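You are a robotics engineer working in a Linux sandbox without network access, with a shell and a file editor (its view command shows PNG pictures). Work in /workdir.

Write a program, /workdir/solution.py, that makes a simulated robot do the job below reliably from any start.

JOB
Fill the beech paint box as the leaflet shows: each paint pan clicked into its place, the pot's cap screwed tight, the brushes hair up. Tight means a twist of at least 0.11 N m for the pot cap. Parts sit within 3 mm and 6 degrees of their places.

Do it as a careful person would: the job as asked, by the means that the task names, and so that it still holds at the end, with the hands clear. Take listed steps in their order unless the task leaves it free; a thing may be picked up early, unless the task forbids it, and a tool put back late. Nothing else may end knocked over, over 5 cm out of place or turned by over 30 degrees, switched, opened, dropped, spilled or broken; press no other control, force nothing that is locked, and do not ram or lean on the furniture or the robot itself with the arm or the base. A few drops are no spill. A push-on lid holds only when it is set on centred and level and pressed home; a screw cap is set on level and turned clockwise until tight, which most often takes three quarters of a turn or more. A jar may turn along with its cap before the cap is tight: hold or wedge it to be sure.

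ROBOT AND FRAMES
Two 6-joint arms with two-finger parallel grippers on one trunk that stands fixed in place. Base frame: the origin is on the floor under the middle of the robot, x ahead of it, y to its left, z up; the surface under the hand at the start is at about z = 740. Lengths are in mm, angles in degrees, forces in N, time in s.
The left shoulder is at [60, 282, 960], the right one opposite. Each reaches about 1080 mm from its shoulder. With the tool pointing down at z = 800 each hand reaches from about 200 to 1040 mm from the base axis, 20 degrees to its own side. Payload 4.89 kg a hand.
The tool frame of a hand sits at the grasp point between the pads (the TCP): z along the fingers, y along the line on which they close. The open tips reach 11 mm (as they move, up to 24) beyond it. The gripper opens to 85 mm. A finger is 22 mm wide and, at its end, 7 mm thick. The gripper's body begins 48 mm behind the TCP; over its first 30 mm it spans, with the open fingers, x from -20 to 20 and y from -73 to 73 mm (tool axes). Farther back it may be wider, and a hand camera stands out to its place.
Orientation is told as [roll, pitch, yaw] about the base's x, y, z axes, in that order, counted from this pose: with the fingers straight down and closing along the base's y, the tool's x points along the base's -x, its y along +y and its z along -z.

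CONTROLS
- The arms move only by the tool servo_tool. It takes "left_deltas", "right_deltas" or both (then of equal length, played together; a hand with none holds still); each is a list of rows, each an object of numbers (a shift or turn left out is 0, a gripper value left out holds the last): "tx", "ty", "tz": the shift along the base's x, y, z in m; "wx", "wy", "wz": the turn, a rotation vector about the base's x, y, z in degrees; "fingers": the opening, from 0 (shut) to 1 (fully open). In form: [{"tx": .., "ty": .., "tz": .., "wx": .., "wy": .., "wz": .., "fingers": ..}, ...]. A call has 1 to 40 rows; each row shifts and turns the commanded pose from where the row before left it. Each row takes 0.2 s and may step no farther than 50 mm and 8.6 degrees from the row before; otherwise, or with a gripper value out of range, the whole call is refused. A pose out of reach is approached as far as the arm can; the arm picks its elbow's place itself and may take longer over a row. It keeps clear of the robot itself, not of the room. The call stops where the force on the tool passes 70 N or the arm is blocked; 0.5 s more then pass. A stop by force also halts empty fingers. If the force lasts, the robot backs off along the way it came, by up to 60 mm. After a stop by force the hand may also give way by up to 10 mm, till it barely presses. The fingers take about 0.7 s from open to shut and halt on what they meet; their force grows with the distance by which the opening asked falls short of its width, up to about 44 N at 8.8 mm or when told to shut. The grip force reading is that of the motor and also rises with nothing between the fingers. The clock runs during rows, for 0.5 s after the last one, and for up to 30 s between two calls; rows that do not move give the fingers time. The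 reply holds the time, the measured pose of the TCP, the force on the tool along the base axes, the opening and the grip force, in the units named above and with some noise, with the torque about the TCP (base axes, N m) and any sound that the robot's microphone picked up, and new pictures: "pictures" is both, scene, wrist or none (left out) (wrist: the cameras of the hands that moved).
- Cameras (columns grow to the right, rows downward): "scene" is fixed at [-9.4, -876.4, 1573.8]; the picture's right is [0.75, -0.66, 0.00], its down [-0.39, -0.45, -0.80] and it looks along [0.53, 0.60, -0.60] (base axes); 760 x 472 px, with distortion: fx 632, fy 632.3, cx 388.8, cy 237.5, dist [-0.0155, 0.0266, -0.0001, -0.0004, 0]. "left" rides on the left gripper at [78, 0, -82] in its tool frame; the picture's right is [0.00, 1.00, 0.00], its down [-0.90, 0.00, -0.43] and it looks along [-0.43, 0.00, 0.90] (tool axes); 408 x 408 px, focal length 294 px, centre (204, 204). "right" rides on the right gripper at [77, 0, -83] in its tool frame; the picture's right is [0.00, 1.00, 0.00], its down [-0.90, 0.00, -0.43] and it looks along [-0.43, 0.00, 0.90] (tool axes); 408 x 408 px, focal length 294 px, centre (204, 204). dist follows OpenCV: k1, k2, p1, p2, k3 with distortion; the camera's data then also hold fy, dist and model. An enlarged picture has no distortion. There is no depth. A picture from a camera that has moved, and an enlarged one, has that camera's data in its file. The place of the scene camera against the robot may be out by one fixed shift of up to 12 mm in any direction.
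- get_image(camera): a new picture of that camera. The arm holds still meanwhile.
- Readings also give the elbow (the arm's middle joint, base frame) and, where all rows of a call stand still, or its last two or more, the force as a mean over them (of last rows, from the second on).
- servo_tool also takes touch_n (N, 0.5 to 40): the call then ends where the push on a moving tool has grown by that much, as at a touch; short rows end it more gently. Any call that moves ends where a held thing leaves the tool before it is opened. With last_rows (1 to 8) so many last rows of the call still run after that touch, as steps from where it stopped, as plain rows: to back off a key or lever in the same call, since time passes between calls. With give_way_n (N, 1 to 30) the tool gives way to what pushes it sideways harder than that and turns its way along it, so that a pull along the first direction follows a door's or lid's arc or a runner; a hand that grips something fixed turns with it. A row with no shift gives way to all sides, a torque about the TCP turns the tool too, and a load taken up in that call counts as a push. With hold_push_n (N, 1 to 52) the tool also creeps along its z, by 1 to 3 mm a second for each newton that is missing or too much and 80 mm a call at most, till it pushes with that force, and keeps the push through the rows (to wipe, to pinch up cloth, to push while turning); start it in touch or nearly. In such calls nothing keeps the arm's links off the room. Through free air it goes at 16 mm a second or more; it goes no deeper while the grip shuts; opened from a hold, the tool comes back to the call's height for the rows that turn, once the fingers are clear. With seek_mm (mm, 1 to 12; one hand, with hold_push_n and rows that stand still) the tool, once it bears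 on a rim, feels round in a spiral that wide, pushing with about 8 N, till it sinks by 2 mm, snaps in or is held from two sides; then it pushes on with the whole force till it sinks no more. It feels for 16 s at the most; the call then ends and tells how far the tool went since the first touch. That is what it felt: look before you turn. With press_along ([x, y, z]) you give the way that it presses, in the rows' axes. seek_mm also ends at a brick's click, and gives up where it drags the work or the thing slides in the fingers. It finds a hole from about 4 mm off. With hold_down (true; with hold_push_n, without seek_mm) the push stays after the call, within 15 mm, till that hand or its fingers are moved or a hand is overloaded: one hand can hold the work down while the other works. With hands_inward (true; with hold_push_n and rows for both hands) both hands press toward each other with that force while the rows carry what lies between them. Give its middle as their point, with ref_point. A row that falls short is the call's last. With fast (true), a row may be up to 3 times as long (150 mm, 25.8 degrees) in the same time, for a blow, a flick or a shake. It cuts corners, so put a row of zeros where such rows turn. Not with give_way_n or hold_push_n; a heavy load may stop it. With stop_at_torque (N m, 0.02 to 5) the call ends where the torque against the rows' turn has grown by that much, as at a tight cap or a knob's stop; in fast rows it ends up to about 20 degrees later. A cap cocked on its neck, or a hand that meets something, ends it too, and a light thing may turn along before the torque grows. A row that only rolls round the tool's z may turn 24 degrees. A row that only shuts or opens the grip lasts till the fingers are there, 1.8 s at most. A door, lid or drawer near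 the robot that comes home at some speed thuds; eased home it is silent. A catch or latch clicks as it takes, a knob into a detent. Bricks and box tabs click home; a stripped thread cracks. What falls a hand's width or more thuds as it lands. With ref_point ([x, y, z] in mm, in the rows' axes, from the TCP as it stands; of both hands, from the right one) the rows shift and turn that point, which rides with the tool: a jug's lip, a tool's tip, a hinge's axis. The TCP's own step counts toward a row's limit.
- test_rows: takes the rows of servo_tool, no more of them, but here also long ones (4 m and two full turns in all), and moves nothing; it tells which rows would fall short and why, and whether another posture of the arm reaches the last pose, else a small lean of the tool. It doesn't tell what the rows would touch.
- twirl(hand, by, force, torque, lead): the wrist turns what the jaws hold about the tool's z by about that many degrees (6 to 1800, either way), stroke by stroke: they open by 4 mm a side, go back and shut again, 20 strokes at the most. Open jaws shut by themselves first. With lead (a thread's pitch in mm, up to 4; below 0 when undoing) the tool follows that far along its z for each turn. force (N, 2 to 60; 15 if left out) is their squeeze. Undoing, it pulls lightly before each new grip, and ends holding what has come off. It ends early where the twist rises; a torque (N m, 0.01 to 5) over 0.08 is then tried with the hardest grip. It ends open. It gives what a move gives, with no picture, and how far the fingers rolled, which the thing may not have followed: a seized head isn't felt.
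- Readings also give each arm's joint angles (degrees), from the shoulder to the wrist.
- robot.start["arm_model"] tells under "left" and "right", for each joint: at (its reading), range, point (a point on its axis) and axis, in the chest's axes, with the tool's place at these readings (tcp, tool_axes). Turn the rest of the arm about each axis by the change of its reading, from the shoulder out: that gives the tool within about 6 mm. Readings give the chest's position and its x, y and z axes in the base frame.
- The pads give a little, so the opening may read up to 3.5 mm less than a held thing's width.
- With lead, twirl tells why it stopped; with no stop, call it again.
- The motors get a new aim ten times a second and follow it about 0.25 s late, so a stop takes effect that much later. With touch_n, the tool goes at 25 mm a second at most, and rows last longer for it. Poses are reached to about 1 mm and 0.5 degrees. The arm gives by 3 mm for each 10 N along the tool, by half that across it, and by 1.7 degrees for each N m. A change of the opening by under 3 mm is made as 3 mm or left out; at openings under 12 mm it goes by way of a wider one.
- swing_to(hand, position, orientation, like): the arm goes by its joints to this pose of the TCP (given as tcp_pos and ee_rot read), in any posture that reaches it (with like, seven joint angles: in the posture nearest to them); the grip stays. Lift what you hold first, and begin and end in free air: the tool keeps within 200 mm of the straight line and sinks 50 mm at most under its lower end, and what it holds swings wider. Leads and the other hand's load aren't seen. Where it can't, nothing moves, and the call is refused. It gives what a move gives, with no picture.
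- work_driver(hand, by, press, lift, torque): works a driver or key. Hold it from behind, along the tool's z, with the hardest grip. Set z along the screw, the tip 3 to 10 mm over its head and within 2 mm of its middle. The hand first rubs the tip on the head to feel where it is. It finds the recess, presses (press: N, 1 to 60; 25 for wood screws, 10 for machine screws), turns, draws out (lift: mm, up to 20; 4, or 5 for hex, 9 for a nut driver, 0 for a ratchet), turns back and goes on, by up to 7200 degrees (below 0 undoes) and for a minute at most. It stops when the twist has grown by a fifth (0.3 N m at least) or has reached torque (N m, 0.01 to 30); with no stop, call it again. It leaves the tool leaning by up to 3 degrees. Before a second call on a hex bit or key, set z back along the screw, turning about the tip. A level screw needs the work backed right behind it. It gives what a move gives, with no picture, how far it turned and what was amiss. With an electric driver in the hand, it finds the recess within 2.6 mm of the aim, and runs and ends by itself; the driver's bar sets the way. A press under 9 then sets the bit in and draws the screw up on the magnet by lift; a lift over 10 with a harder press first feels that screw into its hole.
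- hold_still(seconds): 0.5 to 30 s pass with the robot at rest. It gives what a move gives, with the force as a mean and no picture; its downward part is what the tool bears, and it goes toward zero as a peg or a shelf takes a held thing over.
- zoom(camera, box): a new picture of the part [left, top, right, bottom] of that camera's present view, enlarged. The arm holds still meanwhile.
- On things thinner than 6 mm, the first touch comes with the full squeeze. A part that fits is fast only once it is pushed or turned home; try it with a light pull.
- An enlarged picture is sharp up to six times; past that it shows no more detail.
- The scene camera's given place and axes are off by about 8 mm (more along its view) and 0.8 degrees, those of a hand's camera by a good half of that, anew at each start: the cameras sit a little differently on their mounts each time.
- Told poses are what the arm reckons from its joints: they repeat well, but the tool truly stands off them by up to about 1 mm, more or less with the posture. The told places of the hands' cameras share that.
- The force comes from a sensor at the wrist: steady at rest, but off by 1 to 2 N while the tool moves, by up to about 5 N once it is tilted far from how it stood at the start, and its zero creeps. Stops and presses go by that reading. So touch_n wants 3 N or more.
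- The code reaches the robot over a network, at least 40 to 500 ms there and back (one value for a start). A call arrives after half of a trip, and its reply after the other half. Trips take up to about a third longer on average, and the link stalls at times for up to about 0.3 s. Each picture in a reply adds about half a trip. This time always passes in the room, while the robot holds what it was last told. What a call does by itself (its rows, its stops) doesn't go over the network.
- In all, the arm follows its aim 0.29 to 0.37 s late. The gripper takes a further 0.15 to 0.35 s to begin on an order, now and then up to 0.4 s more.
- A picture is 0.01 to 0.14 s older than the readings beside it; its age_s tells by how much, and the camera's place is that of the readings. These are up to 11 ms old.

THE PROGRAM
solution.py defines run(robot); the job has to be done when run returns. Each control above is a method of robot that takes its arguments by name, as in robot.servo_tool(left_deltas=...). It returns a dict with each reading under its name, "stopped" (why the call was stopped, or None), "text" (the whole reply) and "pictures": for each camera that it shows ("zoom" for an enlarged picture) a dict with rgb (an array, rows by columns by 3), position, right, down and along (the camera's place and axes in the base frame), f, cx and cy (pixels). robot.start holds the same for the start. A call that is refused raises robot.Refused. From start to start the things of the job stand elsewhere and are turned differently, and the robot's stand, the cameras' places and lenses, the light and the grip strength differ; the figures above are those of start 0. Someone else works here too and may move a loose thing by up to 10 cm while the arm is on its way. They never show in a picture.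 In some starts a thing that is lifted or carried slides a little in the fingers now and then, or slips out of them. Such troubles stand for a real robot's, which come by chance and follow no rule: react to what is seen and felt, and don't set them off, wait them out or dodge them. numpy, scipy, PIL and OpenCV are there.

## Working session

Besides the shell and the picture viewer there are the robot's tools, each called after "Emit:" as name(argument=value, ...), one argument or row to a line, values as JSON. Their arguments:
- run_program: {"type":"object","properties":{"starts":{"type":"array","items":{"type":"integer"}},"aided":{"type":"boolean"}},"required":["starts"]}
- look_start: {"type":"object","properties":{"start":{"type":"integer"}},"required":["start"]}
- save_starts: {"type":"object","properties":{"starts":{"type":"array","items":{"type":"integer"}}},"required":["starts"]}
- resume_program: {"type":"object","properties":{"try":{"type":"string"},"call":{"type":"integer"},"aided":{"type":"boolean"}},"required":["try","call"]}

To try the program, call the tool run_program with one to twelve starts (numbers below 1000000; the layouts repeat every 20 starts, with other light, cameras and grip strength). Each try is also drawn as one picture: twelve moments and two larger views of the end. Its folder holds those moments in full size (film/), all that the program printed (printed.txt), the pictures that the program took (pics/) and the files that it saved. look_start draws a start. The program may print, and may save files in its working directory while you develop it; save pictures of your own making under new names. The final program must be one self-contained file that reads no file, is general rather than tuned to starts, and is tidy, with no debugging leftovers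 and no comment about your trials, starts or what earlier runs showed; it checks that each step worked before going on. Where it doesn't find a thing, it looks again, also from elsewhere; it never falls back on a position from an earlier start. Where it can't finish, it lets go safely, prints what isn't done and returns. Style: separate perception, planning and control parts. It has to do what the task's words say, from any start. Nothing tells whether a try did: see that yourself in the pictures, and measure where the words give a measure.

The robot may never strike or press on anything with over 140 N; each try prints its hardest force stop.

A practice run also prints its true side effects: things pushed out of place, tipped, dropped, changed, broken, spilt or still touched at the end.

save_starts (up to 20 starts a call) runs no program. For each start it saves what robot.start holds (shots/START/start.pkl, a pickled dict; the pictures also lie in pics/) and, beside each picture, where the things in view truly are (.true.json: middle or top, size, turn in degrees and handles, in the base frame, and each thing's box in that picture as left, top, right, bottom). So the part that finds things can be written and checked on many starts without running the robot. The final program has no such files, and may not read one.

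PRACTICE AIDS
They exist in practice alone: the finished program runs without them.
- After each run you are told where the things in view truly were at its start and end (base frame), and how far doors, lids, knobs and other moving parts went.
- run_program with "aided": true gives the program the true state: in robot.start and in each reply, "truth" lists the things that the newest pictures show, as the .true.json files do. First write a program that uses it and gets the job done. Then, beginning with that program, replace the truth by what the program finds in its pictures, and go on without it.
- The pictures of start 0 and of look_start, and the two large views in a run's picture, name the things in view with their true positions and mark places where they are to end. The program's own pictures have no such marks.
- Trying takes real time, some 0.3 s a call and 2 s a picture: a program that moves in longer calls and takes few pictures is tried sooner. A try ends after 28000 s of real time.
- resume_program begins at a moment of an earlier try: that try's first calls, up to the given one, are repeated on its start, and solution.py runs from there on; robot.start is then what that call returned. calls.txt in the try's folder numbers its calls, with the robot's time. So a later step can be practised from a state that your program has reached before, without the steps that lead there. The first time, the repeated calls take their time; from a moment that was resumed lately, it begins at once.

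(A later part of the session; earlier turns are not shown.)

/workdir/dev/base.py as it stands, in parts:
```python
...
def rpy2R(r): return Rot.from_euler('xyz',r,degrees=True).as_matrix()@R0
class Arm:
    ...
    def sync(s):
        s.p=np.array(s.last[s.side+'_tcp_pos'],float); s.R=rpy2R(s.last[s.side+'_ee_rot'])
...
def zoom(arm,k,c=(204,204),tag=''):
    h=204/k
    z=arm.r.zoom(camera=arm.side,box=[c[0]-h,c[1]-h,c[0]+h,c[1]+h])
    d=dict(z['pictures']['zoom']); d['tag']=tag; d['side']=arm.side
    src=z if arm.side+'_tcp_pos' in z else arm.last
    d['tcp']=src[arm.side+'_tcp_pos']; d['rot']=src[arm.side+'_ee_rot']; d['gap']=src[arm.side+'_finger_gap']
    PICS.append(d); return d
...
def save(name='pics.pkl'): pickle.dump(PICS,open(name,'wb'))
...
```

View /workdir/viz/m.png

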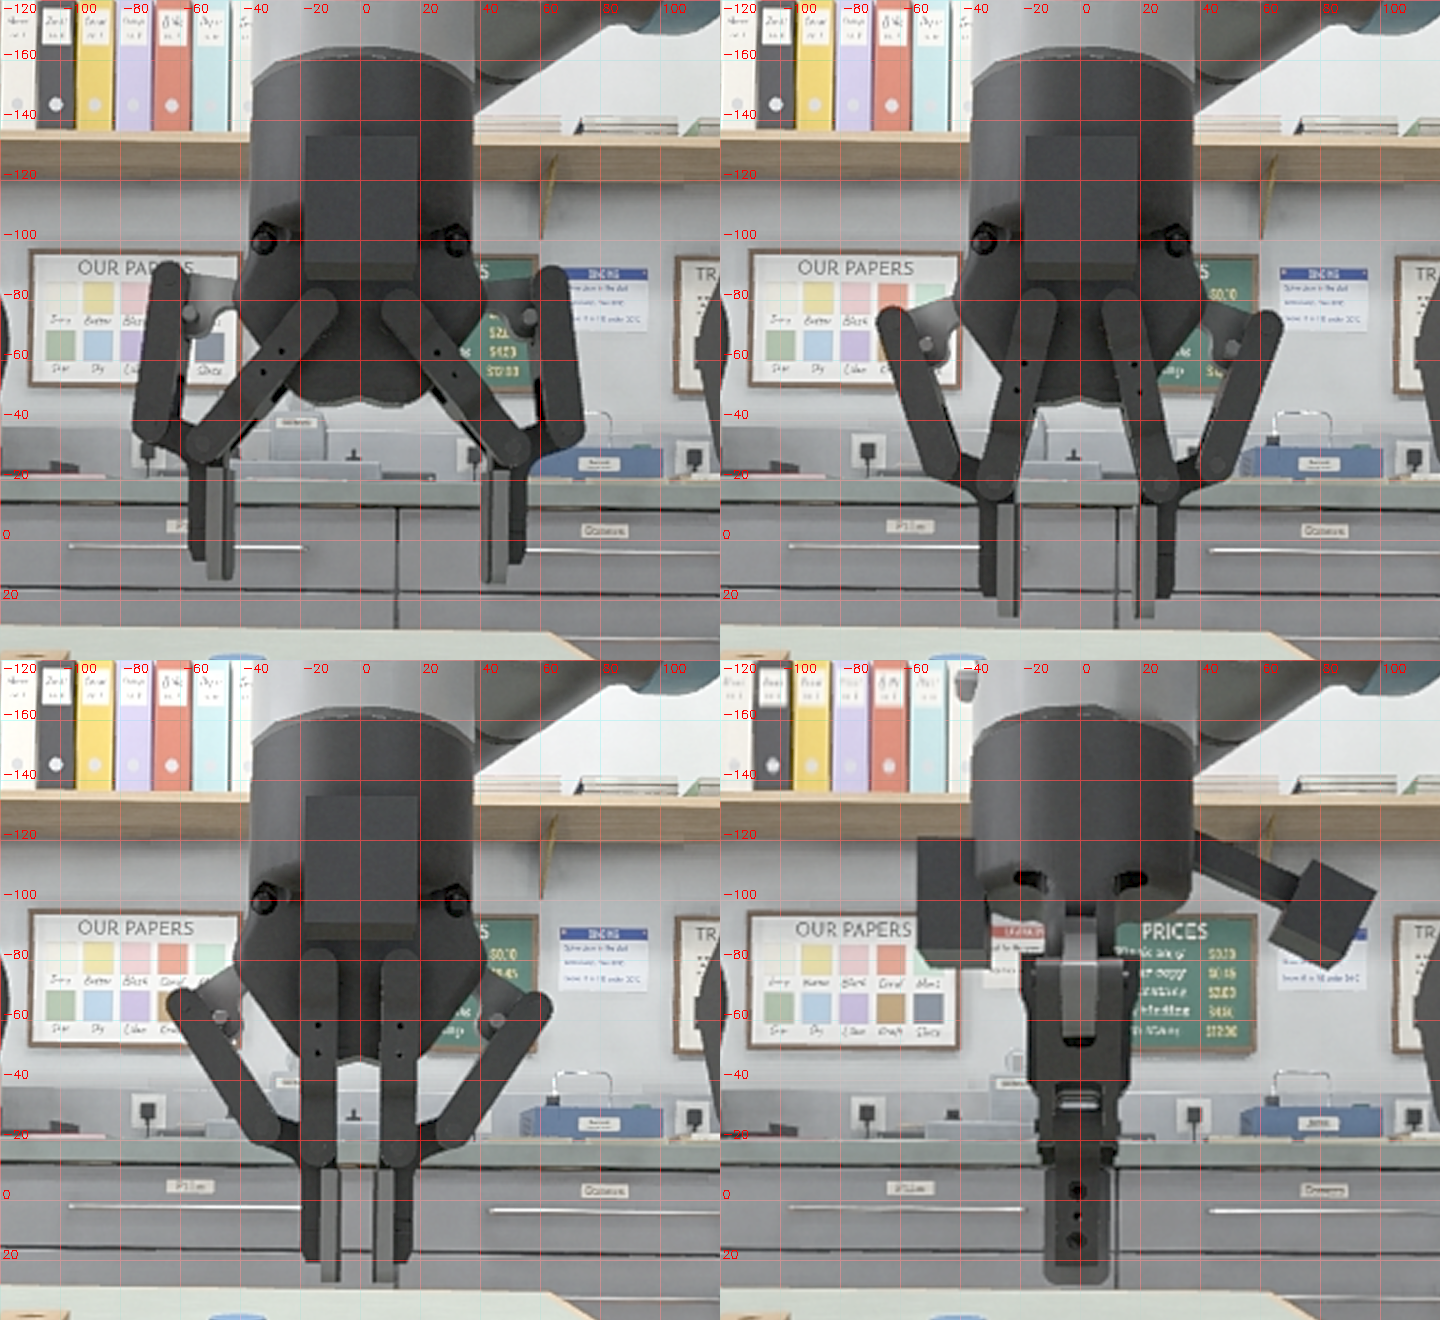

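```bash
cd /workdir; cat dev/base.py > solution.py; cat >> solution.py <<'EOF'
def both(R,L,pr,rr,pl,rl):
    out={}; n=1; D={}
    for a,p,r in((R,pr,rr),(L,pl,rl)):
        D[a.side]=(np.array(p,float)-a.p,Rot.from_matrix(rpy2R(r)@a.R.T).as_rotvec(degrees=True))
        n=max(n,int(np.ceil(max(np.linalg.norm(D[a.side][0])/48,np.linalg.norm(D[a.side][1])/8))))
    for s,(d,w) in D.items(): out[s+'_deltas']=[dict(tx=d[0]/n/1e3,ty=d[1]/n/1e3,tz=d[2]/n/1e3,wx=w[0]/n,wy=w[1]/n,wz=w[2]/n)]*n+[{}]
    r=R.r.servo_tool(**out); R.last=L.last=r; R.sync(); L.sync()
    if r['stopped'] or 'reach' in r['text']: print(r['text'])
def run(robot):
  try:
    R=Arm(robot,'right'); L=Arm(robot,'left')
    both(R,L,[R.p[0],R.p[1],1050],[0,0,0],[L.p[0],L.p[1],1050],[0,0,0])
    for x,pitch,yr,yl in((505,25,-130,500),(505,25,-430,190),(760,10,-430,190),(760,10,-130,500)):
        both(R,L,[x,yr,1045],[0,pitch,0],[x,yl,1045],[0,pitch,0])
        for a in(R,L):
            zoom(a,1,tag='wide')
            for c in((110,110),(298,110),(204,298)): zoom(a,204/110,c,tag='tile')
  finally: save()
EOF
```

```text
(no output)
```

Emit:
run_program(
  starts=[0,1,2,3,4,5,6,7,8,9],
  aided=true,
)

```text
start 0: the program ran to its end; ended at 31 s after 37 calls; force stops 0; side effects: none; picture: runs/007_start0/film.png
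truly, at the start (base frame, mm): beech paint box middle [682.0, 7.0, 763.0], turned 101.0 degrees; red paintbrush middle [752.0, -280.0, 756.0], turned -176.0 degrees; green paintbrush middle [801.0, -273.0, 756.0], turned 8.0 degrees; mixing dish middle [656.0, -218.0, 748.0], turned -136.0 degrees; square water pot middle [884.0, -345.0, 762.0], turned 105.0 degrees; block eraser middle [572.0, -172.0, 748.0], turned 151.0 degrees; yellow paint pan middle [846.0, 403.0, 745.0], turned 40.0 degrees; orange paint pan middle [778.0, 237.0, 745.0], turned 154.0 degrees; red paint pan middle [849.0, 102.0, 745.0], turned 100.0 degrees; pink paint pan middle [561.0, 240.0, 745.0], turned 120.0 degrees; purple paint pan middle [717.0, 228.0, 745.0], turned -91.0 degrees; blue paint pan middle [778.0, 305.0, 745.0], turned -109.0 degrees; teal paint pan middle [563.0, 421.0, 745.0], turned -152.0 degrees; green paint pan middle [922.0, 288.0, 745.0], turned 117.0 degrees; beige paint pan middle [639.0, 231.0, 745.0], turned 33.0 degrees; brown paint pan middle [816.0, -19.0, 745.0], turned -4.0 degrees
truly, at the end (base frame, mm): beech paint box middle [682.0, 7.0, 763.0], turned 101.0 degrees; red paintbrush middle [752.0, -280.0, 756.0], turned -176.0 degrees; green paintbrush middle [801.0, -273.0, 756.0], turned 8.0 degrees; mixing dish middle [656.0, -218.0, 748.0], turned -136.0 degrees; square water pot middle [884.0, -345.0, 762.0], turned 105.0 degrees; block eraser middle [572.0, -172.0, 748.0], turned 151.0 degrees; yellow paint pan middle [846.0, 403.0, 745.0], turned 40.0 degrees; orange paint pan middle [778.0, 237.0, 745.0], turned 154.0 degrees; red paint pan middle [849.0, 102.0, 745.0], turned 100.0 degrees; pink paint pan middle [561.0, 240.0, 745.0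], turned 120.0 degrees; purple paint pan middle [717.0, 228.0, 745.0], turned -91.0 degrees; blue paint pan middle [778.0, 305.0, 745.0], turned -109.0 degrees; teal paint pan middle [563.0, 421.0, 745.0], turned -152.0 degrees; green paint pan middle [922.0, 288.0, 745.0], turned 117.0 degrees; beige paint pan middle [639.0, 231.0, 745.0], turned 33.0 degrees; brown paint pan middle [816.0, -19.0, 745.0], turned -4.0 degrees

start 1: the program ran to its end; ended at 26 s after 37 calls; force stops 0; side effects: none; picture: runs/007_start1/film.png
truly, at the start (base frame, mm): beech paint box middle [682.0, -60.0, 763.0], turned -89.0 degrees; red paintbrush middle [690.0, -356.0, 756.0], turned -157.0 degrees; green paintbrush middle [734.0, -334.0, 756.0], turned 27.0 degrees; mixing dish middle [569.0, -272.0, 748.0], turned 158.0 degrees; square water pot middle [582.0, -357.0, 762.0], turned 91.0 degrees; block eraser middle [699.0, -518.0, 748.0], turned 75.0 degrees; yellow paint pan middle [785.0, 401.0, 745.0], turned 142.0 degrees; orange paint pan middle [721.0, 360.0, 745.0], turned -139.0 degrees; red paint pan middle [722.0, 225.0, 745.0], turned -90.0 degrees; pink paint pan middle [938.0, 156.0, 745.0], turned -111.0 degrees; purple paint pan middle [551.0, 241.0, 745.0], turned 113.0 degrees; blue paint pan middle [660.0, -247.0, 745.0], turned 90.0 degrees; teal paint pan middle [655.0, 101.0, 745.0], turned -86.0 degrees; green paint pan middle [453.0, 83.0, 745.0], turned -141.0 degrees; beige paint pan middle [712.0, 125.0, 745.0], turned -29.0 degrees; brown paint pan middle [724.0, -242.0, 745.0], turned -73.0 degrees
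truly, at the end (base frame, mm): beech paint box middle [682.0, -60.0, 763.0], turned -89.0 degrees; red paintbrush middle [690.0, -356.0, 756.0], turned -157.0 degrees; green paintbrush middle [734.0, -334.0, 756.0], turned 27.0 degrees; mixing dish middle [569.0, -272.0, 748.0], turned 158.0 degrees; square water pot middle [582.0, -357.0, 762.0], turned 91.0 degrees; block eraser middle [699.0, -518.0, 748.0], turned 75.0 degrees; yellow paint pan middle [785.0, 401.0, 745.0], turned 142.0 degrees; orange paint pan middle [721.0, 360.0, 745.0], turned -139.0 degrees; red paint pan middle [722.0, 225.0, 745.0], turned -90.0 degrees; pink paint pan middle [938.0, 156.0, 745.0], turned -111.0 degrees; purple paint pan middle [551.0, 241.0, 745.0], turned 113.0 degrees; blue paint pan middle [660.0, -247.0, 745.0], turned 90.0 degrees; teal paint pan middle [655.0, 101.0, 745.0], turned -86.0 degrees; green paint pan middle [453.0, 83.0, 745.0], turned -141.0 degrees; beige paint pan middle [712.0, 125.0, 745.0], turned -29.0 degrees; brown paint pan middle [724.0, -242.0, 745.0], turned -73.0 degrees

start 2: the program ran to its end; ended at 26 s after 37 calls; force stops 0; side effects: none; picture: runs/007_start2/film.png
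truly, at the start (base frame, mm): beech paint box middle [583.0, 57.0, 763.0], turned -162.0 degrees; red paintbrush middle [596.0, -200.0, 756.0], turned -174.0 degrees; green paintbrush middle [644.0, -192.0, 756.0], turned 10.0 degrees; mixing dish middle [480.0, -111.0, 748.0], turned -148.0 degrees; square water pot middle [661.0, -347.0, 762.0], turned 152.0 degrees; block eraser middle [436.0, -226.0, 748.0], turned 78.0 degrees; yellow paint pan middle [686.0, 272.0, 745.0], turned -110.0 degrees; orange paint pan middle [733.0, 361.0, 745.0], turned -62.0 degrees; red paint pan middle [527.0, 477.0, 745.0], turned 101.0 degrees; pink paint pan middle [694.0, -93.0, 745.0], turned 143.0 degrees; purple paint pan middle [627.0, 206.0, 745.0], turned -71.0 degrees; blue paint pan middle [538.0, 252.0, 745.0], turned 121.0 degrees; teal paint pan middle [646.0, 377.0, 745.0], turned 84.0 degrees; green paint pan middle [587.0, 341.0, 745.0], turned -110.0 degrees; beige paint pan middle [545.0, 198.0, 745.0], turned 99.0 degrees; brown paint pan middle [855.0, 239.0, 745.0], turned -116.0 degrees
truly, at the end (base frame, mm): beech paint box middle [583.0, 57.0, 763.0], turned -162.0 degrees; red paintbrush middle [596.0, -200.0, 756.0], turned -174.0 degrees; green paintbrush middle [644.0, -192.0, 756.0], turned 10.0 degrees; mixing dish middle [480.0, -111.0, 748.0], turned -148.0 degrees; square water pot middle [661.0, -347.0, 762.0], turned 152.0 degrees; block eraser middle [436.0, -226.0, 748.0], turned 78.0 degrees; yellow paint pan middle [686.0, 272.0, 745.0], turned -110.0 degrees; orange paint pan middle [733.0, 361.0, 745.0], turned -62.0 degrees; red paint pan middle [527.0, 477.0, 745.0], turned 101.0 degrees; pink paint pan middle [694.0,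 -93.0, 745.0], turned 143.0 degrees; purple paint pan middle [627.0, 206.0, 745.0], turned -71.0 degrees; blue paint pan middle [538.0, 252.0, 745.0], turned 121.0 degrees; teal paint pan middle [646.0, 377.0, 745.0], turned 84.0 degrees; green paint pan middle [587.0, 341.0, 745.0], turned -110.0 degrees; beige paint pan middle [545.0, 198.0, 745.0], turned 99.0 degrees; brown paint pan middle [855.0, 239.0, 745.0], turned -116.0 degrees

start 3: the program ran to its end; ended at 17 s after 37 calls; force stops 0; side effects: none; picture: runs/007_start3/film.png
truly, at the start (base frame, mm): beech paint box middle [587.0, 30.0, 763.0], turned -90.0 degrees; red paintbrush middle [554.0, -182.0, 756.0], turned 173.0 degrees; green paintbrush middle [603.0, -185.0, 756.0], turned -2.0 degrees; mixing dish middle [669.0, -236.0, 748.0], turned -160.0 degrees; square water pot middle [372.0, -1.0, 762.0], turned -134.0 degrees; block eraser middle [470.0, -181.0, 748.0], turned 107.0 degrees; yellow paint pan middle [595.0, 217.0, 745.0], turned -110.0 degrees; orange paint pan middle [519.0, 508.0, 745.0], turned -167.0 degrees; red paint pan middle [471.0, 145.0, 745.0], turned 48.0 degrees; pink paint pan middle [400.0, 282.0, 745.0], turned -154.0 degrees; purple paint pan middle [609.0, 442.0, 745.0], turned -51.0 degrees; blue paint pan middle [555.0, 433.0, 745.0], turned 136.0 degrees; teal paint pan middle [658.0, 358.0, 745.0], turned -148.0 degrees; green paint pan middle [690.0, 128.0, 745.0], turned -172.0 degrees; beige paint pan middle [646.0, 218.0, 745.0], turned 3.0 degrees; brown paint pan middle [779.0, 361.0, 745.0], turned -132.0 degrees
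truly, at the end (base frame, mm): beech paint box middle [587.0, 30.0, 763.0], turned -90.0 degrees; green paintbrush middle [603.0, -185.0, 756.0], turned -2.0 degrees; mixing dish middle [669.0, -236.0, 748.0], turned -160.0 degrees; square water pot middle [372.0, -1.0, 762.0], turned -134.0 degrees; yellow paint pan middle [595.0, 217.0, 745.0], turned -110.0 degrees; orange paint pan middle [519.0, 508.0, 745.0], turned -167.0 degrees; red paint pan middle [471.0, 145.0, 745.0], turned 48.0 degrees; pink paint pan middle [400.0, 282.0, 745.0], turned -154.0 degrees; purple paint pan middle [609.0, 442.0, 745.0], turned -51.0 degrees; blue paint pan middle [555.0, 433.0, 745.0], turned 136.0 degrees; teal paint pan middle [658.0, 358.0, 745.0], turned -148.0 degrees; green paint pan middle [690.0, 128.0, 745.0], turned -172.0 degrees; beige paint pan middle [646.0, 218.0, 745.0], turned 3.0 degrees; brown paint pan middle [779.0, 361.0, 745.0], turned -132.0 degrees; grey paint pan middle [533.0, 344.0, 745.0], turned -97.0 degrees; black paint pan middle [590.0, 520.0, 745.0], turned 21.0 degrees

start 4: the program ran to its end; ended at 28 s after 37 calls; force stops 0; side effects: none; picture: runs/007_start4/film.png
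truly, at the start (base frame, mm): beech paint box middle [458.0, 16.0, 763.0], turned -16.0 degrees; red paintbrush middle [524.0, -232.0, 756.0], turned 177.0 degrees; green paintbrush middle [572.0, -231.0, 756.0], turned 1.0 degrees; mixing dish middle [440.0, -148.0, 748.0], turned 131.0 degrees; square water pot middle [425.0, -226.0, 762.0], turned 17.0 degrees; block eraser middle [529.0, -413.0, 748.0], turned -22.0 degrees; yellow paint pan middle [639.0, 433.0, 745.0], turned -120.0 degrees; orange paint pan middle [524.0, 170.0, 745.0], turned 52.0 degrees; red paint pan middle [581.0, 515.0, 745.0], turned -16.0 degrees; pink paint pan middle [680.0, 255.0, 745.0], turned 175.0 degrees; purple paint pan middle [582.0, 468.0, 745.0], turned 102.0 degrees; blue paint pan middle [579.0, 184.0, 745.0], turned -115.0 degrees; teal paint pan middle [640.0, -3.0, 745.0], turned 10.0 degrees; green paint pan middle [472.0, 225.0, 745.0], turned -134.0 degrees; beige paint pan middle [743.0, 236.0, 745.0], turned 66.0 degrees; brown paint pan middle [818.0, 263.0, 745.0], turned 121.0 degrees
truly, at the end (base frame, mm): beech paint box middle [458.0, 16.0, 763.0], turned -16.0 degrees; green paintbrush middle [572.0, -231.0, 756.0], turned 1.0 degrees; mixing dish middle [440.0, -148.0, 748.0], turned 131.0 degrees; yellow paint pan middle [639.0, 433.0, 745.0], turned -120.0 degrees; orange paint pan middle [524.0, 170.0, 745.0], turned 52.0 degrees; red paint pan middle [581.0, 515.0, 745.0], turned -16.0 degrees; pink paint pan middle [680.0, 255.0, 745.0], turned 175.0 degrees; purple paint pan middle [582.0, 468.0, 745.0], turned 102.0 degrees; blue paint pan middle [579.0, 184.0, 745.0], turned -115.0 degrees; teal paint pan middle [640.0, -3.0, 745.0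], turned 10.0 degrees; green paint pan middle [472.0, 225.0, 745.0], turned -134.0 degrees; beige paint pan middle [743.0, 236.0, 745.0], turned 66.0 degrees; brown paint pan middle [818.0, 263.0, 745.0], turned 121.0 degrees; grey paint pan middle [690.0, -7.0, 745.0], turned -152.0 degrees; black paint pan middle [552.0, 290.0, 745.0], turned -84.0 degrees; pot cap middle [562.0, -342.0, 747.0], turned -175.0 degrees

start 5: the program ran to its end; ended at 16 s after 37 calls; force stops 0; side effects: none; picture: runs/007_start5/film.png
truly, at the start (base frame, mm): beech paint box middle [517.0, -25.0, 763.0], turned -64.0 degrees; red paintbrush middle [549.0, -299.0, 756.0], turned -162.0 degrees; green paintbrush middle [594.0, -281.0, 756.0], turned 22.0 degrees; mixing dish middle [642.0, -423.0, 748.0], turned 171.0 degrees; square water pot middle [700.0, -326.0, 762.0], turned 79.0 degrees; block eraser middle [400.0, -231.0, 748.0], turned 134.0 degrees; yellow paint pan middle [676.0, 173.0, 745.0], turned 16.0 degrees; orange paint pan middle [677.0, 70.0, 745.0], turned -83.0 degrees; red paint pan middle [790.0, 322.0, 745.0], turned -161.0 degrees; pink paint pan middle [636.0, 385.0, 745.0], turned 106.0 degrees; purple paint pan middle [365.0, 296.0, 745.0], turned -116.0 degrees; blue paint pan middle [574.0, 199.0, 745.0], turned 109.0 degrees; teal paint pan middle [499.0, 215.0, 745.0], turned 69.0 degrees; green paint pan middle [352.0, 88.0, 745.0], turned -134.0 degrees; beige paint pan middle [828.0, 218.0, 745.0], turned 156.0 degrees; brown paint pan middle [582.0, 367.0, 745.0], turned 128.0 degrees
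truly, at the end (base frame, mm): beech paint box middle [517.0, -25.0, 763.0], turned -64.0 degrees; red paintbrush middle [549.0, -299.0, 756.0], turned -162.0 degrees; green paintbrush middle [594.0, -281.0, 756.0], turned 22.0 degrees; mixing dish middle [642.0, -423.0, 748.0], turned 171.0 degrees; square water pot middle [700.0, -326.0, 762.0], turned 79.0 degrees; block eraser middle [400.0, -231.0, 748.0], turned 134.0 degrees; yellow paint pan middle [676.0, 173.0, 745.0], turned 16.0 degrees; orange paint pan middle [677.0, 70.0, 745.0], turned -83.0 degrees; red paint pan middle [790.0, 322.0, 745.0], turned -161.0 degrees; pink paint pan middle [636.0, 385.0, 745.0], turned 106.0 degrees; purple paint pan middle [365.0, 296.0, 745.0], turned -116.0 degrees; blue paint pan middle [574.0, 199.0, 745.0], turned 109.0 degrees; teal paint pan middle [499.0, 215.0, 745.0], turned 69.0 degrees; green paint pan middle [352.0, 88.0, 745.0], turned -134.0 degrees; beige paint pan middle [828.0, 218.0, 745.0], turned 156.0 degrees; brown paint pan middle [582.0, 367.0, 745.0], turned 128.0 degrees

start 6: the program ran to its end; ended at 16 s after 37 calls; force stops 0; side effects: none; picture: runs/007_start6/film.png
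truly, at the start (base frame, mm): beech paint box middle [429.0, 57.0, 763.0], turned 179.0 degrees; red paintbrush middle [524.0, -135.0, 756.0], turned 155.0 degrees; green paintbrush middle [569.0, -153.0, 756.0], turned -21.0 degrees; mixing dish middle [426.0, -257.0, 748.0], turned 99.0 degrees; square water pot middle [656.0, -21.0, 762.0], turned -23.0 degrees; block eraser middle [652.0, -253.0, 748.0], turned 25.0 degrees; yellow paint pan middle [559.0, 179.0, 745.0], turned -99.0 degrees; orange paint pan middle [436.0, 202.0, 745.0], turned -84.0 degrees; red paint pan middle [456.0, 508.0, 745.0], turned 53.0 degrees; pink paint pan middle [459.0, 338.0, 745.0], turned -24.0 degrees; purple paint pan middle [511.0, 207.0, 745.0], turned -91.0 degrees; blue paint pan middle [623.0, 462.0, 745.0], turned -144.0 degrees; teal paint pan middle [642.0, 325.0, 745.0], turned 100.0 degrees; green paint pan middle [697.0, 289.0, 745.0], turned 126.0 degrees; beige paint pan middle [798.0, 534.0, 745.0], turned 17.0 degrees; brown paint pan middle [562.0, 269.0, 745.0], turned 36.0 degrees
truly, at the end (base frame, mm): beech paint box middle [429.0, 57.0, 763.0], turned 179.0 degrees; red paintbrush middle [524.0, -135.0, 756.0], turned 155.0 degrees; green paintbrush middle [569.0, -153.0, 756.0], turned -21.0 degrees; mixing dish middle [426.0, -257.0, 748.0], turned 99.0 degrees; square water pot middle [656.0, -21.0, 762.0], turned -23.0 degrees; block eraser middle [652.0, -253.0, 748.0], turned 25.0 degrees; yellow paint pan middle [559.0, 179.0, 745.0], turned -99.0 degrees; orange paint pan middle [436.0, 202.0, 745.0], turned -84.0 degrees; red paint pan middle [456.0, 508.0, 745.0], turned 53.0 degrees; pink paint pan middle [459.0, 338.0, 745.0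], turned -24.0 degrees; purple paint pan middle [511.0, 207.0, 745.0], turned -91.0 degrees; blue paint pan middle [623.0, 462.0, 745.0], turned -144.0 degrees; teal paint pan middle [642.0, 325.0, 745.0], turned 100.0 degrees; green paint pan middle [697.0, 289.0, 745.0], turned 126.0 degrees; beige paint pan middle [798.0, 534.0, 745.0], turned 17.0 degrees; brown paint pan middle [562.0, 269.0, 745.0], turned 36.0 degrees

start 7: the program ran to its end; ended at 24 s after 37 calls; force stops 0; side effects: none; picture: runs/007_start7/film.png
truly, at the start (base frame, mm): beech paint box middle [464.0, 70.0, 763.0], turned -5.0 degrees; red paintbrush middle [565.0, -165.0, 756.0], turned 160.0 degrees; green paintbrush middle [612.0, -178.0, 756.0], turned -15.0 degrees; mixing dish middle [650.0, 31.0, 748.0], turned 140.0 degrees; square water pot middle [462.0, -216.0, 762.0], turned 37.0 degrees; block eraser middle [676.0, -154.0, 748.0], turned -60.0 degrees; yellow paint pan middle [541.0, 501.0, 745.0], turned 126.0 degrees; orange paint pan middle [379.0, 305.0, 745.0], turned -1.0 degrees; red paint pan middle [623.0, 341.0, 745.0], turned 74.0 degrees; pink paint pan middle [626.0, 467.0, 745.0], turned 30.0 degrees; purple paint pan middle [638.0, 610.0, 745.0], turned 167.0 degrees; blue paint pan middle [596.0, 253.0, 745.0], turned 10.0 degrees; teal paint pan middle [700.0, 244.0, 745.0], turned -14.0 degrees; green paint pan middle [425.0, 463.0, 745.0], turned -126.0 degrees; beige paint pan middle [483.0, 375.0, 745.0], turned 124.0 degrees; brown paint pan middle [506.0, 566.0, 745.0], turned -114.0 degrees
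truly, at the end (base frame, mm): beech paint box middle [464.0, 70.0, 763.0], turned -5.0 degrees; red paintbrush middle [565.0, -165.0, 756.0], turned 160.0 degrees; green paintbrush middle [612.0, -178.0, 756.0], turned -15.0 degrees; mixing dish middle [650.0, 31.0, 748.0], turned 140.0 degrees; square water pot middle [462.0, -216.0, 762.0], turned 37.0 degrees; block eraser middle [676.0, -154.0, 748.0], turned -60.0 degrees; yellow paint pan middle [541.0, 501.0, 745.0], turned 126.0 degrees; orange paint pan middle [379.0, 305.0, 745.0], turned -1.0 degrees; red paint pan middle [623.0, 341.0, 745.0], turned 74.0 degrees; pink paint pan middle [626.0, 467.0, 745.0], turned 30.0 degrees; purple paint pan middle [638.0, 610.0, 745.0], turned 167.0 degrees; blue paint pan middle [596.0, 253.0, 745.0], turned 10.0 degrees; teal paint pan middle [700.0, 244.0, 745.0], turned -14.0 degrees; green paint pan middle [425.0, 463.0, 745.0], turned -126.0 degrees; beige paint pan middle [483.0, 375.0, 745.0], turned 124.0 degrees; brown paint pan middle [506.0, 566.0, 745.0], turned -114.0 degrees

start 8: the program ran to its end; ended at 26 s after 37 calls; force stops 0; side effects: none; picture: runs/007_start8/film.png
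truly, at the start (base frame, mm): beech paint box middle [487.0, -84.0, 763.0], turned -91.0 degrees; red paintbrush middle [589.0, -330.0, 756.0], turned -178.0 degrees; green paintbrush middle [638.0, -325.0, 756.0], turned 6.0 degrees; mixing dish middle [698.0, -228.0, 748.0], turned -5.0 degrees; square water pot middle [481.0, -325.0, 762.0], turned 21.0 degrees; block eraser middle [694.0, -309.0, 748.0], turned 169.0 degrees; yellow paint pan middle [643.0, 153.0, 745.0], turned -16.0 degrees; orange paint pan middle [496.0, 174.0, 745.0], turned -170.0 degrees; red paint pan middle [633.0, 250.0, 745.0], turned 160.0 degrees; pink paint pan middle [686.0, 113.0, 745.0], turned 172.0 degrees; purple paint pan middle [693.0, 52.0, 745.0], turned 43.0 degrees; blue paint pan middle [441.0, 338.0, 745.0], turned 180.0 degrees; teal paint pan middle [557.0, 124.0, 745.0], turned 143.0 degrees; green paint pan middle [708.0, 371.0, 745.0], turned 30.0 degrees; beige paint pan middle [463.0, 118.0, 745.0], turned -43.0 degrees; brown paint pan middle [617.0, 42.0, 745.0], turned 134.0 degrees
truly, at the end (base frame, mm): beech paint box middle [487.0, -84.0, 763.0], turned -91.0 degrees; red paintbrush middle [589.0, -330.0, 756.0], turned -178.0 degrees; green paintbrush middle [638.0, -325.0, 756.0], turned 6.0 degrees; mixing dish middle [698.0, -228.0, 748.0], turned -5.0 degrees; square water pot middle [481.0, -325.0, 762.0], turned 21.0 degrees; block eraser middle [694.0, -309.0, 748.0], turned 169.0 degrees; yellow paint pan middle [643.0, 153.0, 745.0], turned -16.0 degrees; orange paint pan middle [496.0, 174.0, 745.0], turned -170.0 degrees; red paint pan middle [633.0, 250.0, 745.0], turned 160.0 degrees; pink paint pan middle [686.0, 113.0, 745.0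], turned 172.0 degrees; purple paint pan middle [693.0, 52.0, 745.0], turned 43.0 degrees; blue paint pan middle [441.0, 338.0, 745.0], turned 180.0 degrees; teal paint pan middle [557.0, 124.0, 745.0], turned 143.0 degrees; green paint pan middle [708.0, 371.0, 745.0], turned 30.0 degrees; beige paint pan middle [463.0, 118.0, 745.0], turned -43.0 degrees; brown paint pan middle [617.0, 42.0, 745.0], turned 134.0 degrees

start 9: the program ran to its end; ended at 14 s after 37 calls; force stops 0; side effects: none; picture: runs/007_start9/film.png
truly, at the start (base frame, mm): beech paint box middle [668.0, 106.0, 763.0], turned -18.0 degrees; red paintbrush middle [715.0, -122.0, 756.0], turned 165.0 degrees; green paintbrush middle [763.0, -132.0, 756.0], turned -11.0 degrees; mixing dish middle [575.0, -85.0, 748.0], turned 133.0 degrees; square water pot middle [469.0, -278.0, 762.0], turned 125.0 degrees; block eraser middle [565.0, -168.0, 748.0], turned -38.0 degrees; yellow paint pan middle [586.0, 487.0, 745.0], turned 51.0 degrees; orange paint pan middle [720.0, 415.0, 745.0], turned 137.0 degrees; red paint pan middle [530.0, 258.0, 745.0], turned 100.0 degrees; pink paint pan middle [681.0, 328.0, 745.0], turned -173.0 degrees; purple paint pan middle [665.0, 600.0, 745.0], turned 89.0 degrees; blue paint pan middle [789.0, 261.0, 745.0], turned 6.0 degrees; teal paint pan middle [654.0, 253.0, 745.0], turned 103.0 degrees; green paint pan middle [551.0, 332.0, 745.0], turned -120.0 degrees; beige paint pan middle [641.0, 497.0, 745.0], turned 51.0 degrees; brown paint pan middle [888.0, 388.0, 745.0], turned 28.0 degrees
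truly, at the end (base frame, mm): beech paint box middle [668.0, 106.0, 763.0], turned -18.0 degrees; red paintbrush middle [715.0, -122.0, 756.0], turned 165.0 degrees; green paintbrush middle [763.0, -132.0, 756.0], turned -11.0 degrees; mixing dish middle [575.0, -85.0, 748.0], turned 133.0 degrees; square water pot middle [469.0, -278.0, 762.0], turned 125.0 degrees; block eraser middle [565.0, -168.0, 748.0], turned -38.0 degrees; yellow paint pan middle [586.0, 487.0, 745.0], turned 51.0 degrees; orange paint pan middle [720.0, 415.0, 745.0], turned 137.0 degrees; red paint pan middle [530.0, 258.0, 745.0], turned 100.0 degrees; pink paint pan middle [681.0, 328.0, 745.0], turned -173.0 degrees; purple paint pan middle [665.0, 600.0, 745.0], turned 89.0 degrees; blue paint pan middle [789.0, 261.0, 745.0], turned 6.0 degrees; teal paint pan middle [654.0, 253.0, 745.0], turned 103.0 degrees; green paint pan middle [551.0, 332.0, 745.0], turned -120.0 degrees; beige paint pan middle [641.0, 497.0, 745.0], turned 51.0 degrees; brown paint pan middle [888.0, 388.0, 745.0], turned 28.0 degrees
```

```bash
cd /workdir; ls runs; cat runs/*/printed.txt | grep -c reach
```

```text
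002_start0
003_start0
004_start0
005_start0
006_start0
007_start0
007_start1
007_start2
007_start3
007_start4
007_start5
007_start6
007_start7
007_start8
007_start9
1
```

```bash
cd /workdir; ls; ls dev runs; cat dev/p0_geometry.py; cat dev/kin.py
```

```text
dev
pics
runs
shots
solution.py
start0
viz
dev:
base.py
boxfit.pkl
fitbox.py
kin.py
mont.py
ortho.py
p0_geometry.py
show.py
t1.py
t2.py
t3.py
t4.py

runs:
002_start0
003_start0
004_start0
005_start0
006_start0
007_start0
007_start1
007_start2
007_start3
007_start4
007_start5
007_start6
007_start7
007_start8
007_start9
"""Fill the beech paint box as its leaflet shows.

The file has four parts: geometry (frames, solids, the known shapes of the things),
perception (pictures to poses), planning (poses to safe arm motions) and control
(the robot calls, and the job itself).  Lengths are in mm and angles in degrees.
"""
from dataclasses import dataclass, field
from itertools import product

import cv2
import numpy as np
from scipy.ndimage import map_coordinates
from scipy.optimize import linear_sum_assignment
from scipy.spatial.transform import Rotation

# ======================================================================================
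# Geometry
# ======================================================================================

X, Y, Z = np.eye(3)
FINGERS_DOWN = np.diag([-1.0, 1.0, -1.0])


def rot(vector):
    """The rotation matrix of a rotation vector in degrees."""
    return cv2.Rodrigues(np.radians(np.asarray(vector, float)))[0]


def rotvec(matrix):
    """The rotation vector, in degrees, of a rotation matrix."""
    return Rotation.from_matrix(matrix[:3, :3]).as_rotvec(degrees=True)


def frame(position=(0, 0, 0), rotation=np.eye(3)):
    pose = np.eye(4)
    pose[:3, :3], pose[:3, 3] = rotation, position
    return pose


def level(position, yaw=0.0):
    return frame(position, rot(Z * yaw))


def turned(vector):
    return frame(rotation=rot(vector))


def shifted(pose, by):
    """The pose moved along the base's axes."""
    return frame(by) @ pose


def inverse(pose):
    return frame(-pose[:3, :3].T @ pose[:3, 3], pose[:3, :3].T)


def apply(pose, points):
    return np.asarray(points, float) @ pose[:3, :3].T + pose[:3, 3]


def unit(vectors):
    return vectors / (np.linalg.norm(vectors, axis=-1, keepdims=True) + 1e-12)


def yaw_of(pose):
    return np.degrees(np.arctan2(pose[1, 0], pose[0, 0]))


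def angle_between(a, b):
    return np.degrees(np.arccos(np.clip(unit(a) @ unit(b), -1, 1)))


def apart(a, b):
    """The level distance between two poses."""
    return np.linalg.norm(a[:2, 3] - b[:2, 3])
class Kinematics:
    """One arm's joints, from the model that the robot tells."""

    def __init__(self, start, side):
        model = start["arm_model"][side]
        chest = frame(start["chest position"], np.array(start["chest axes"]).T)
        self.live = np.array([np.any(axis) for axis in model["axis"]])
        self.zero = np.array(model["at"])[self.live]
        self.low, self.high = np.array(model["range"])[self.live].T
        self.points = apply(chest, model["point"])[self.live]
        self.axes = unit(np.array(model["axis"])[self.live] @ chest[:3, :3].T)
        tool_axes = Rotation.from_matrix(np.array(model["tool_axes"]).T).as_matrix()
        self.tool = chest @ frame(model["tcp"], tool_axes)

    def forward(self, joints):
        """The tool's pose, and a point on each joint's axis with its direction."""
        turn, shift = np.eye(3), np.zeros(3)
        points, axes = np.empty((6, 3)), np.empty((6, 3))
        for i, angle in enumerate(joints - self.zero):
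            points[i], axes[i] = turn @ self.points[i] + shift, turn @ self.axes[i]
            turn = turn @ rot(self.axes[i] * angle)
            shift = points[i] - turn @ self.points[i]
        return frame(shift, turn) @ self.tool, points, axes

    def follow(self, pose, joints):
        """The joint angles for a pose, carried on from nearby ones; None if out of reach."""
        joints = joints.copy()
        for _ in range(40):
            tool, points, axes = self.forward(joints)
            error = np.r_[(pose[:3, 3] - tool[:3, 3]) / 300,
                          np.radians(rotvec(pose[:3, :3] @ tool[:3, :3].T))]
            if np.abs(error).max() < 5e-4:
                return joints
            jacobian = np.r_[np.cross(axes, tool[:3, 3] - points).T / 300, axes.T]
            step = np.degrees(np.linalg.solve(jacobian.T @ jacobian + 1e-5 * np.eye(6),
                                              jacobian.T @ error))
            joints += step * min(1.0, 25 / np.abs(step).max())
            joints[2] = max(joints[2], self.low[2])
        return None

    def solve(self, pose):
        """The joint angles for a pose in the arm's usual posture; None if out of reach."""
        joints = self.zero.copy()
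        tool = self.forward(joints)[0]
        heading = rotvec(self.roll_between(tool, pose))[2]
        joints[5] += heading * np.sign(self.axes[5] @ self.tool[:3, 2])
        joints = self.follow(pose, joints)
        if joints is None:
            return None
        joints[5] = (joints[5] + 180) % 360 - 180
        return joints

    @staticmethod
    def roll_between(a, b):
        """The part of the turn from pose a to pose b that is a roll about the tool's z."""
        local = a[:3, :3].T @ b[:3, :3]
        roll = np.arctan2(local[1, 0] - local[0, 1], local[0, 0] + local[1, 1])
        return rot(Z * np.degrees(roll))

    def slack(self, joints):
        """How many degrees the joints stay from their ends and from a straight wrist."""
        if joints is None:
            return -np.inf
        ends = np.minimum(joints - self.low, self.high - joints)
        return min(ends.min(), joints[4] - 12, 168 - joints[4])
```

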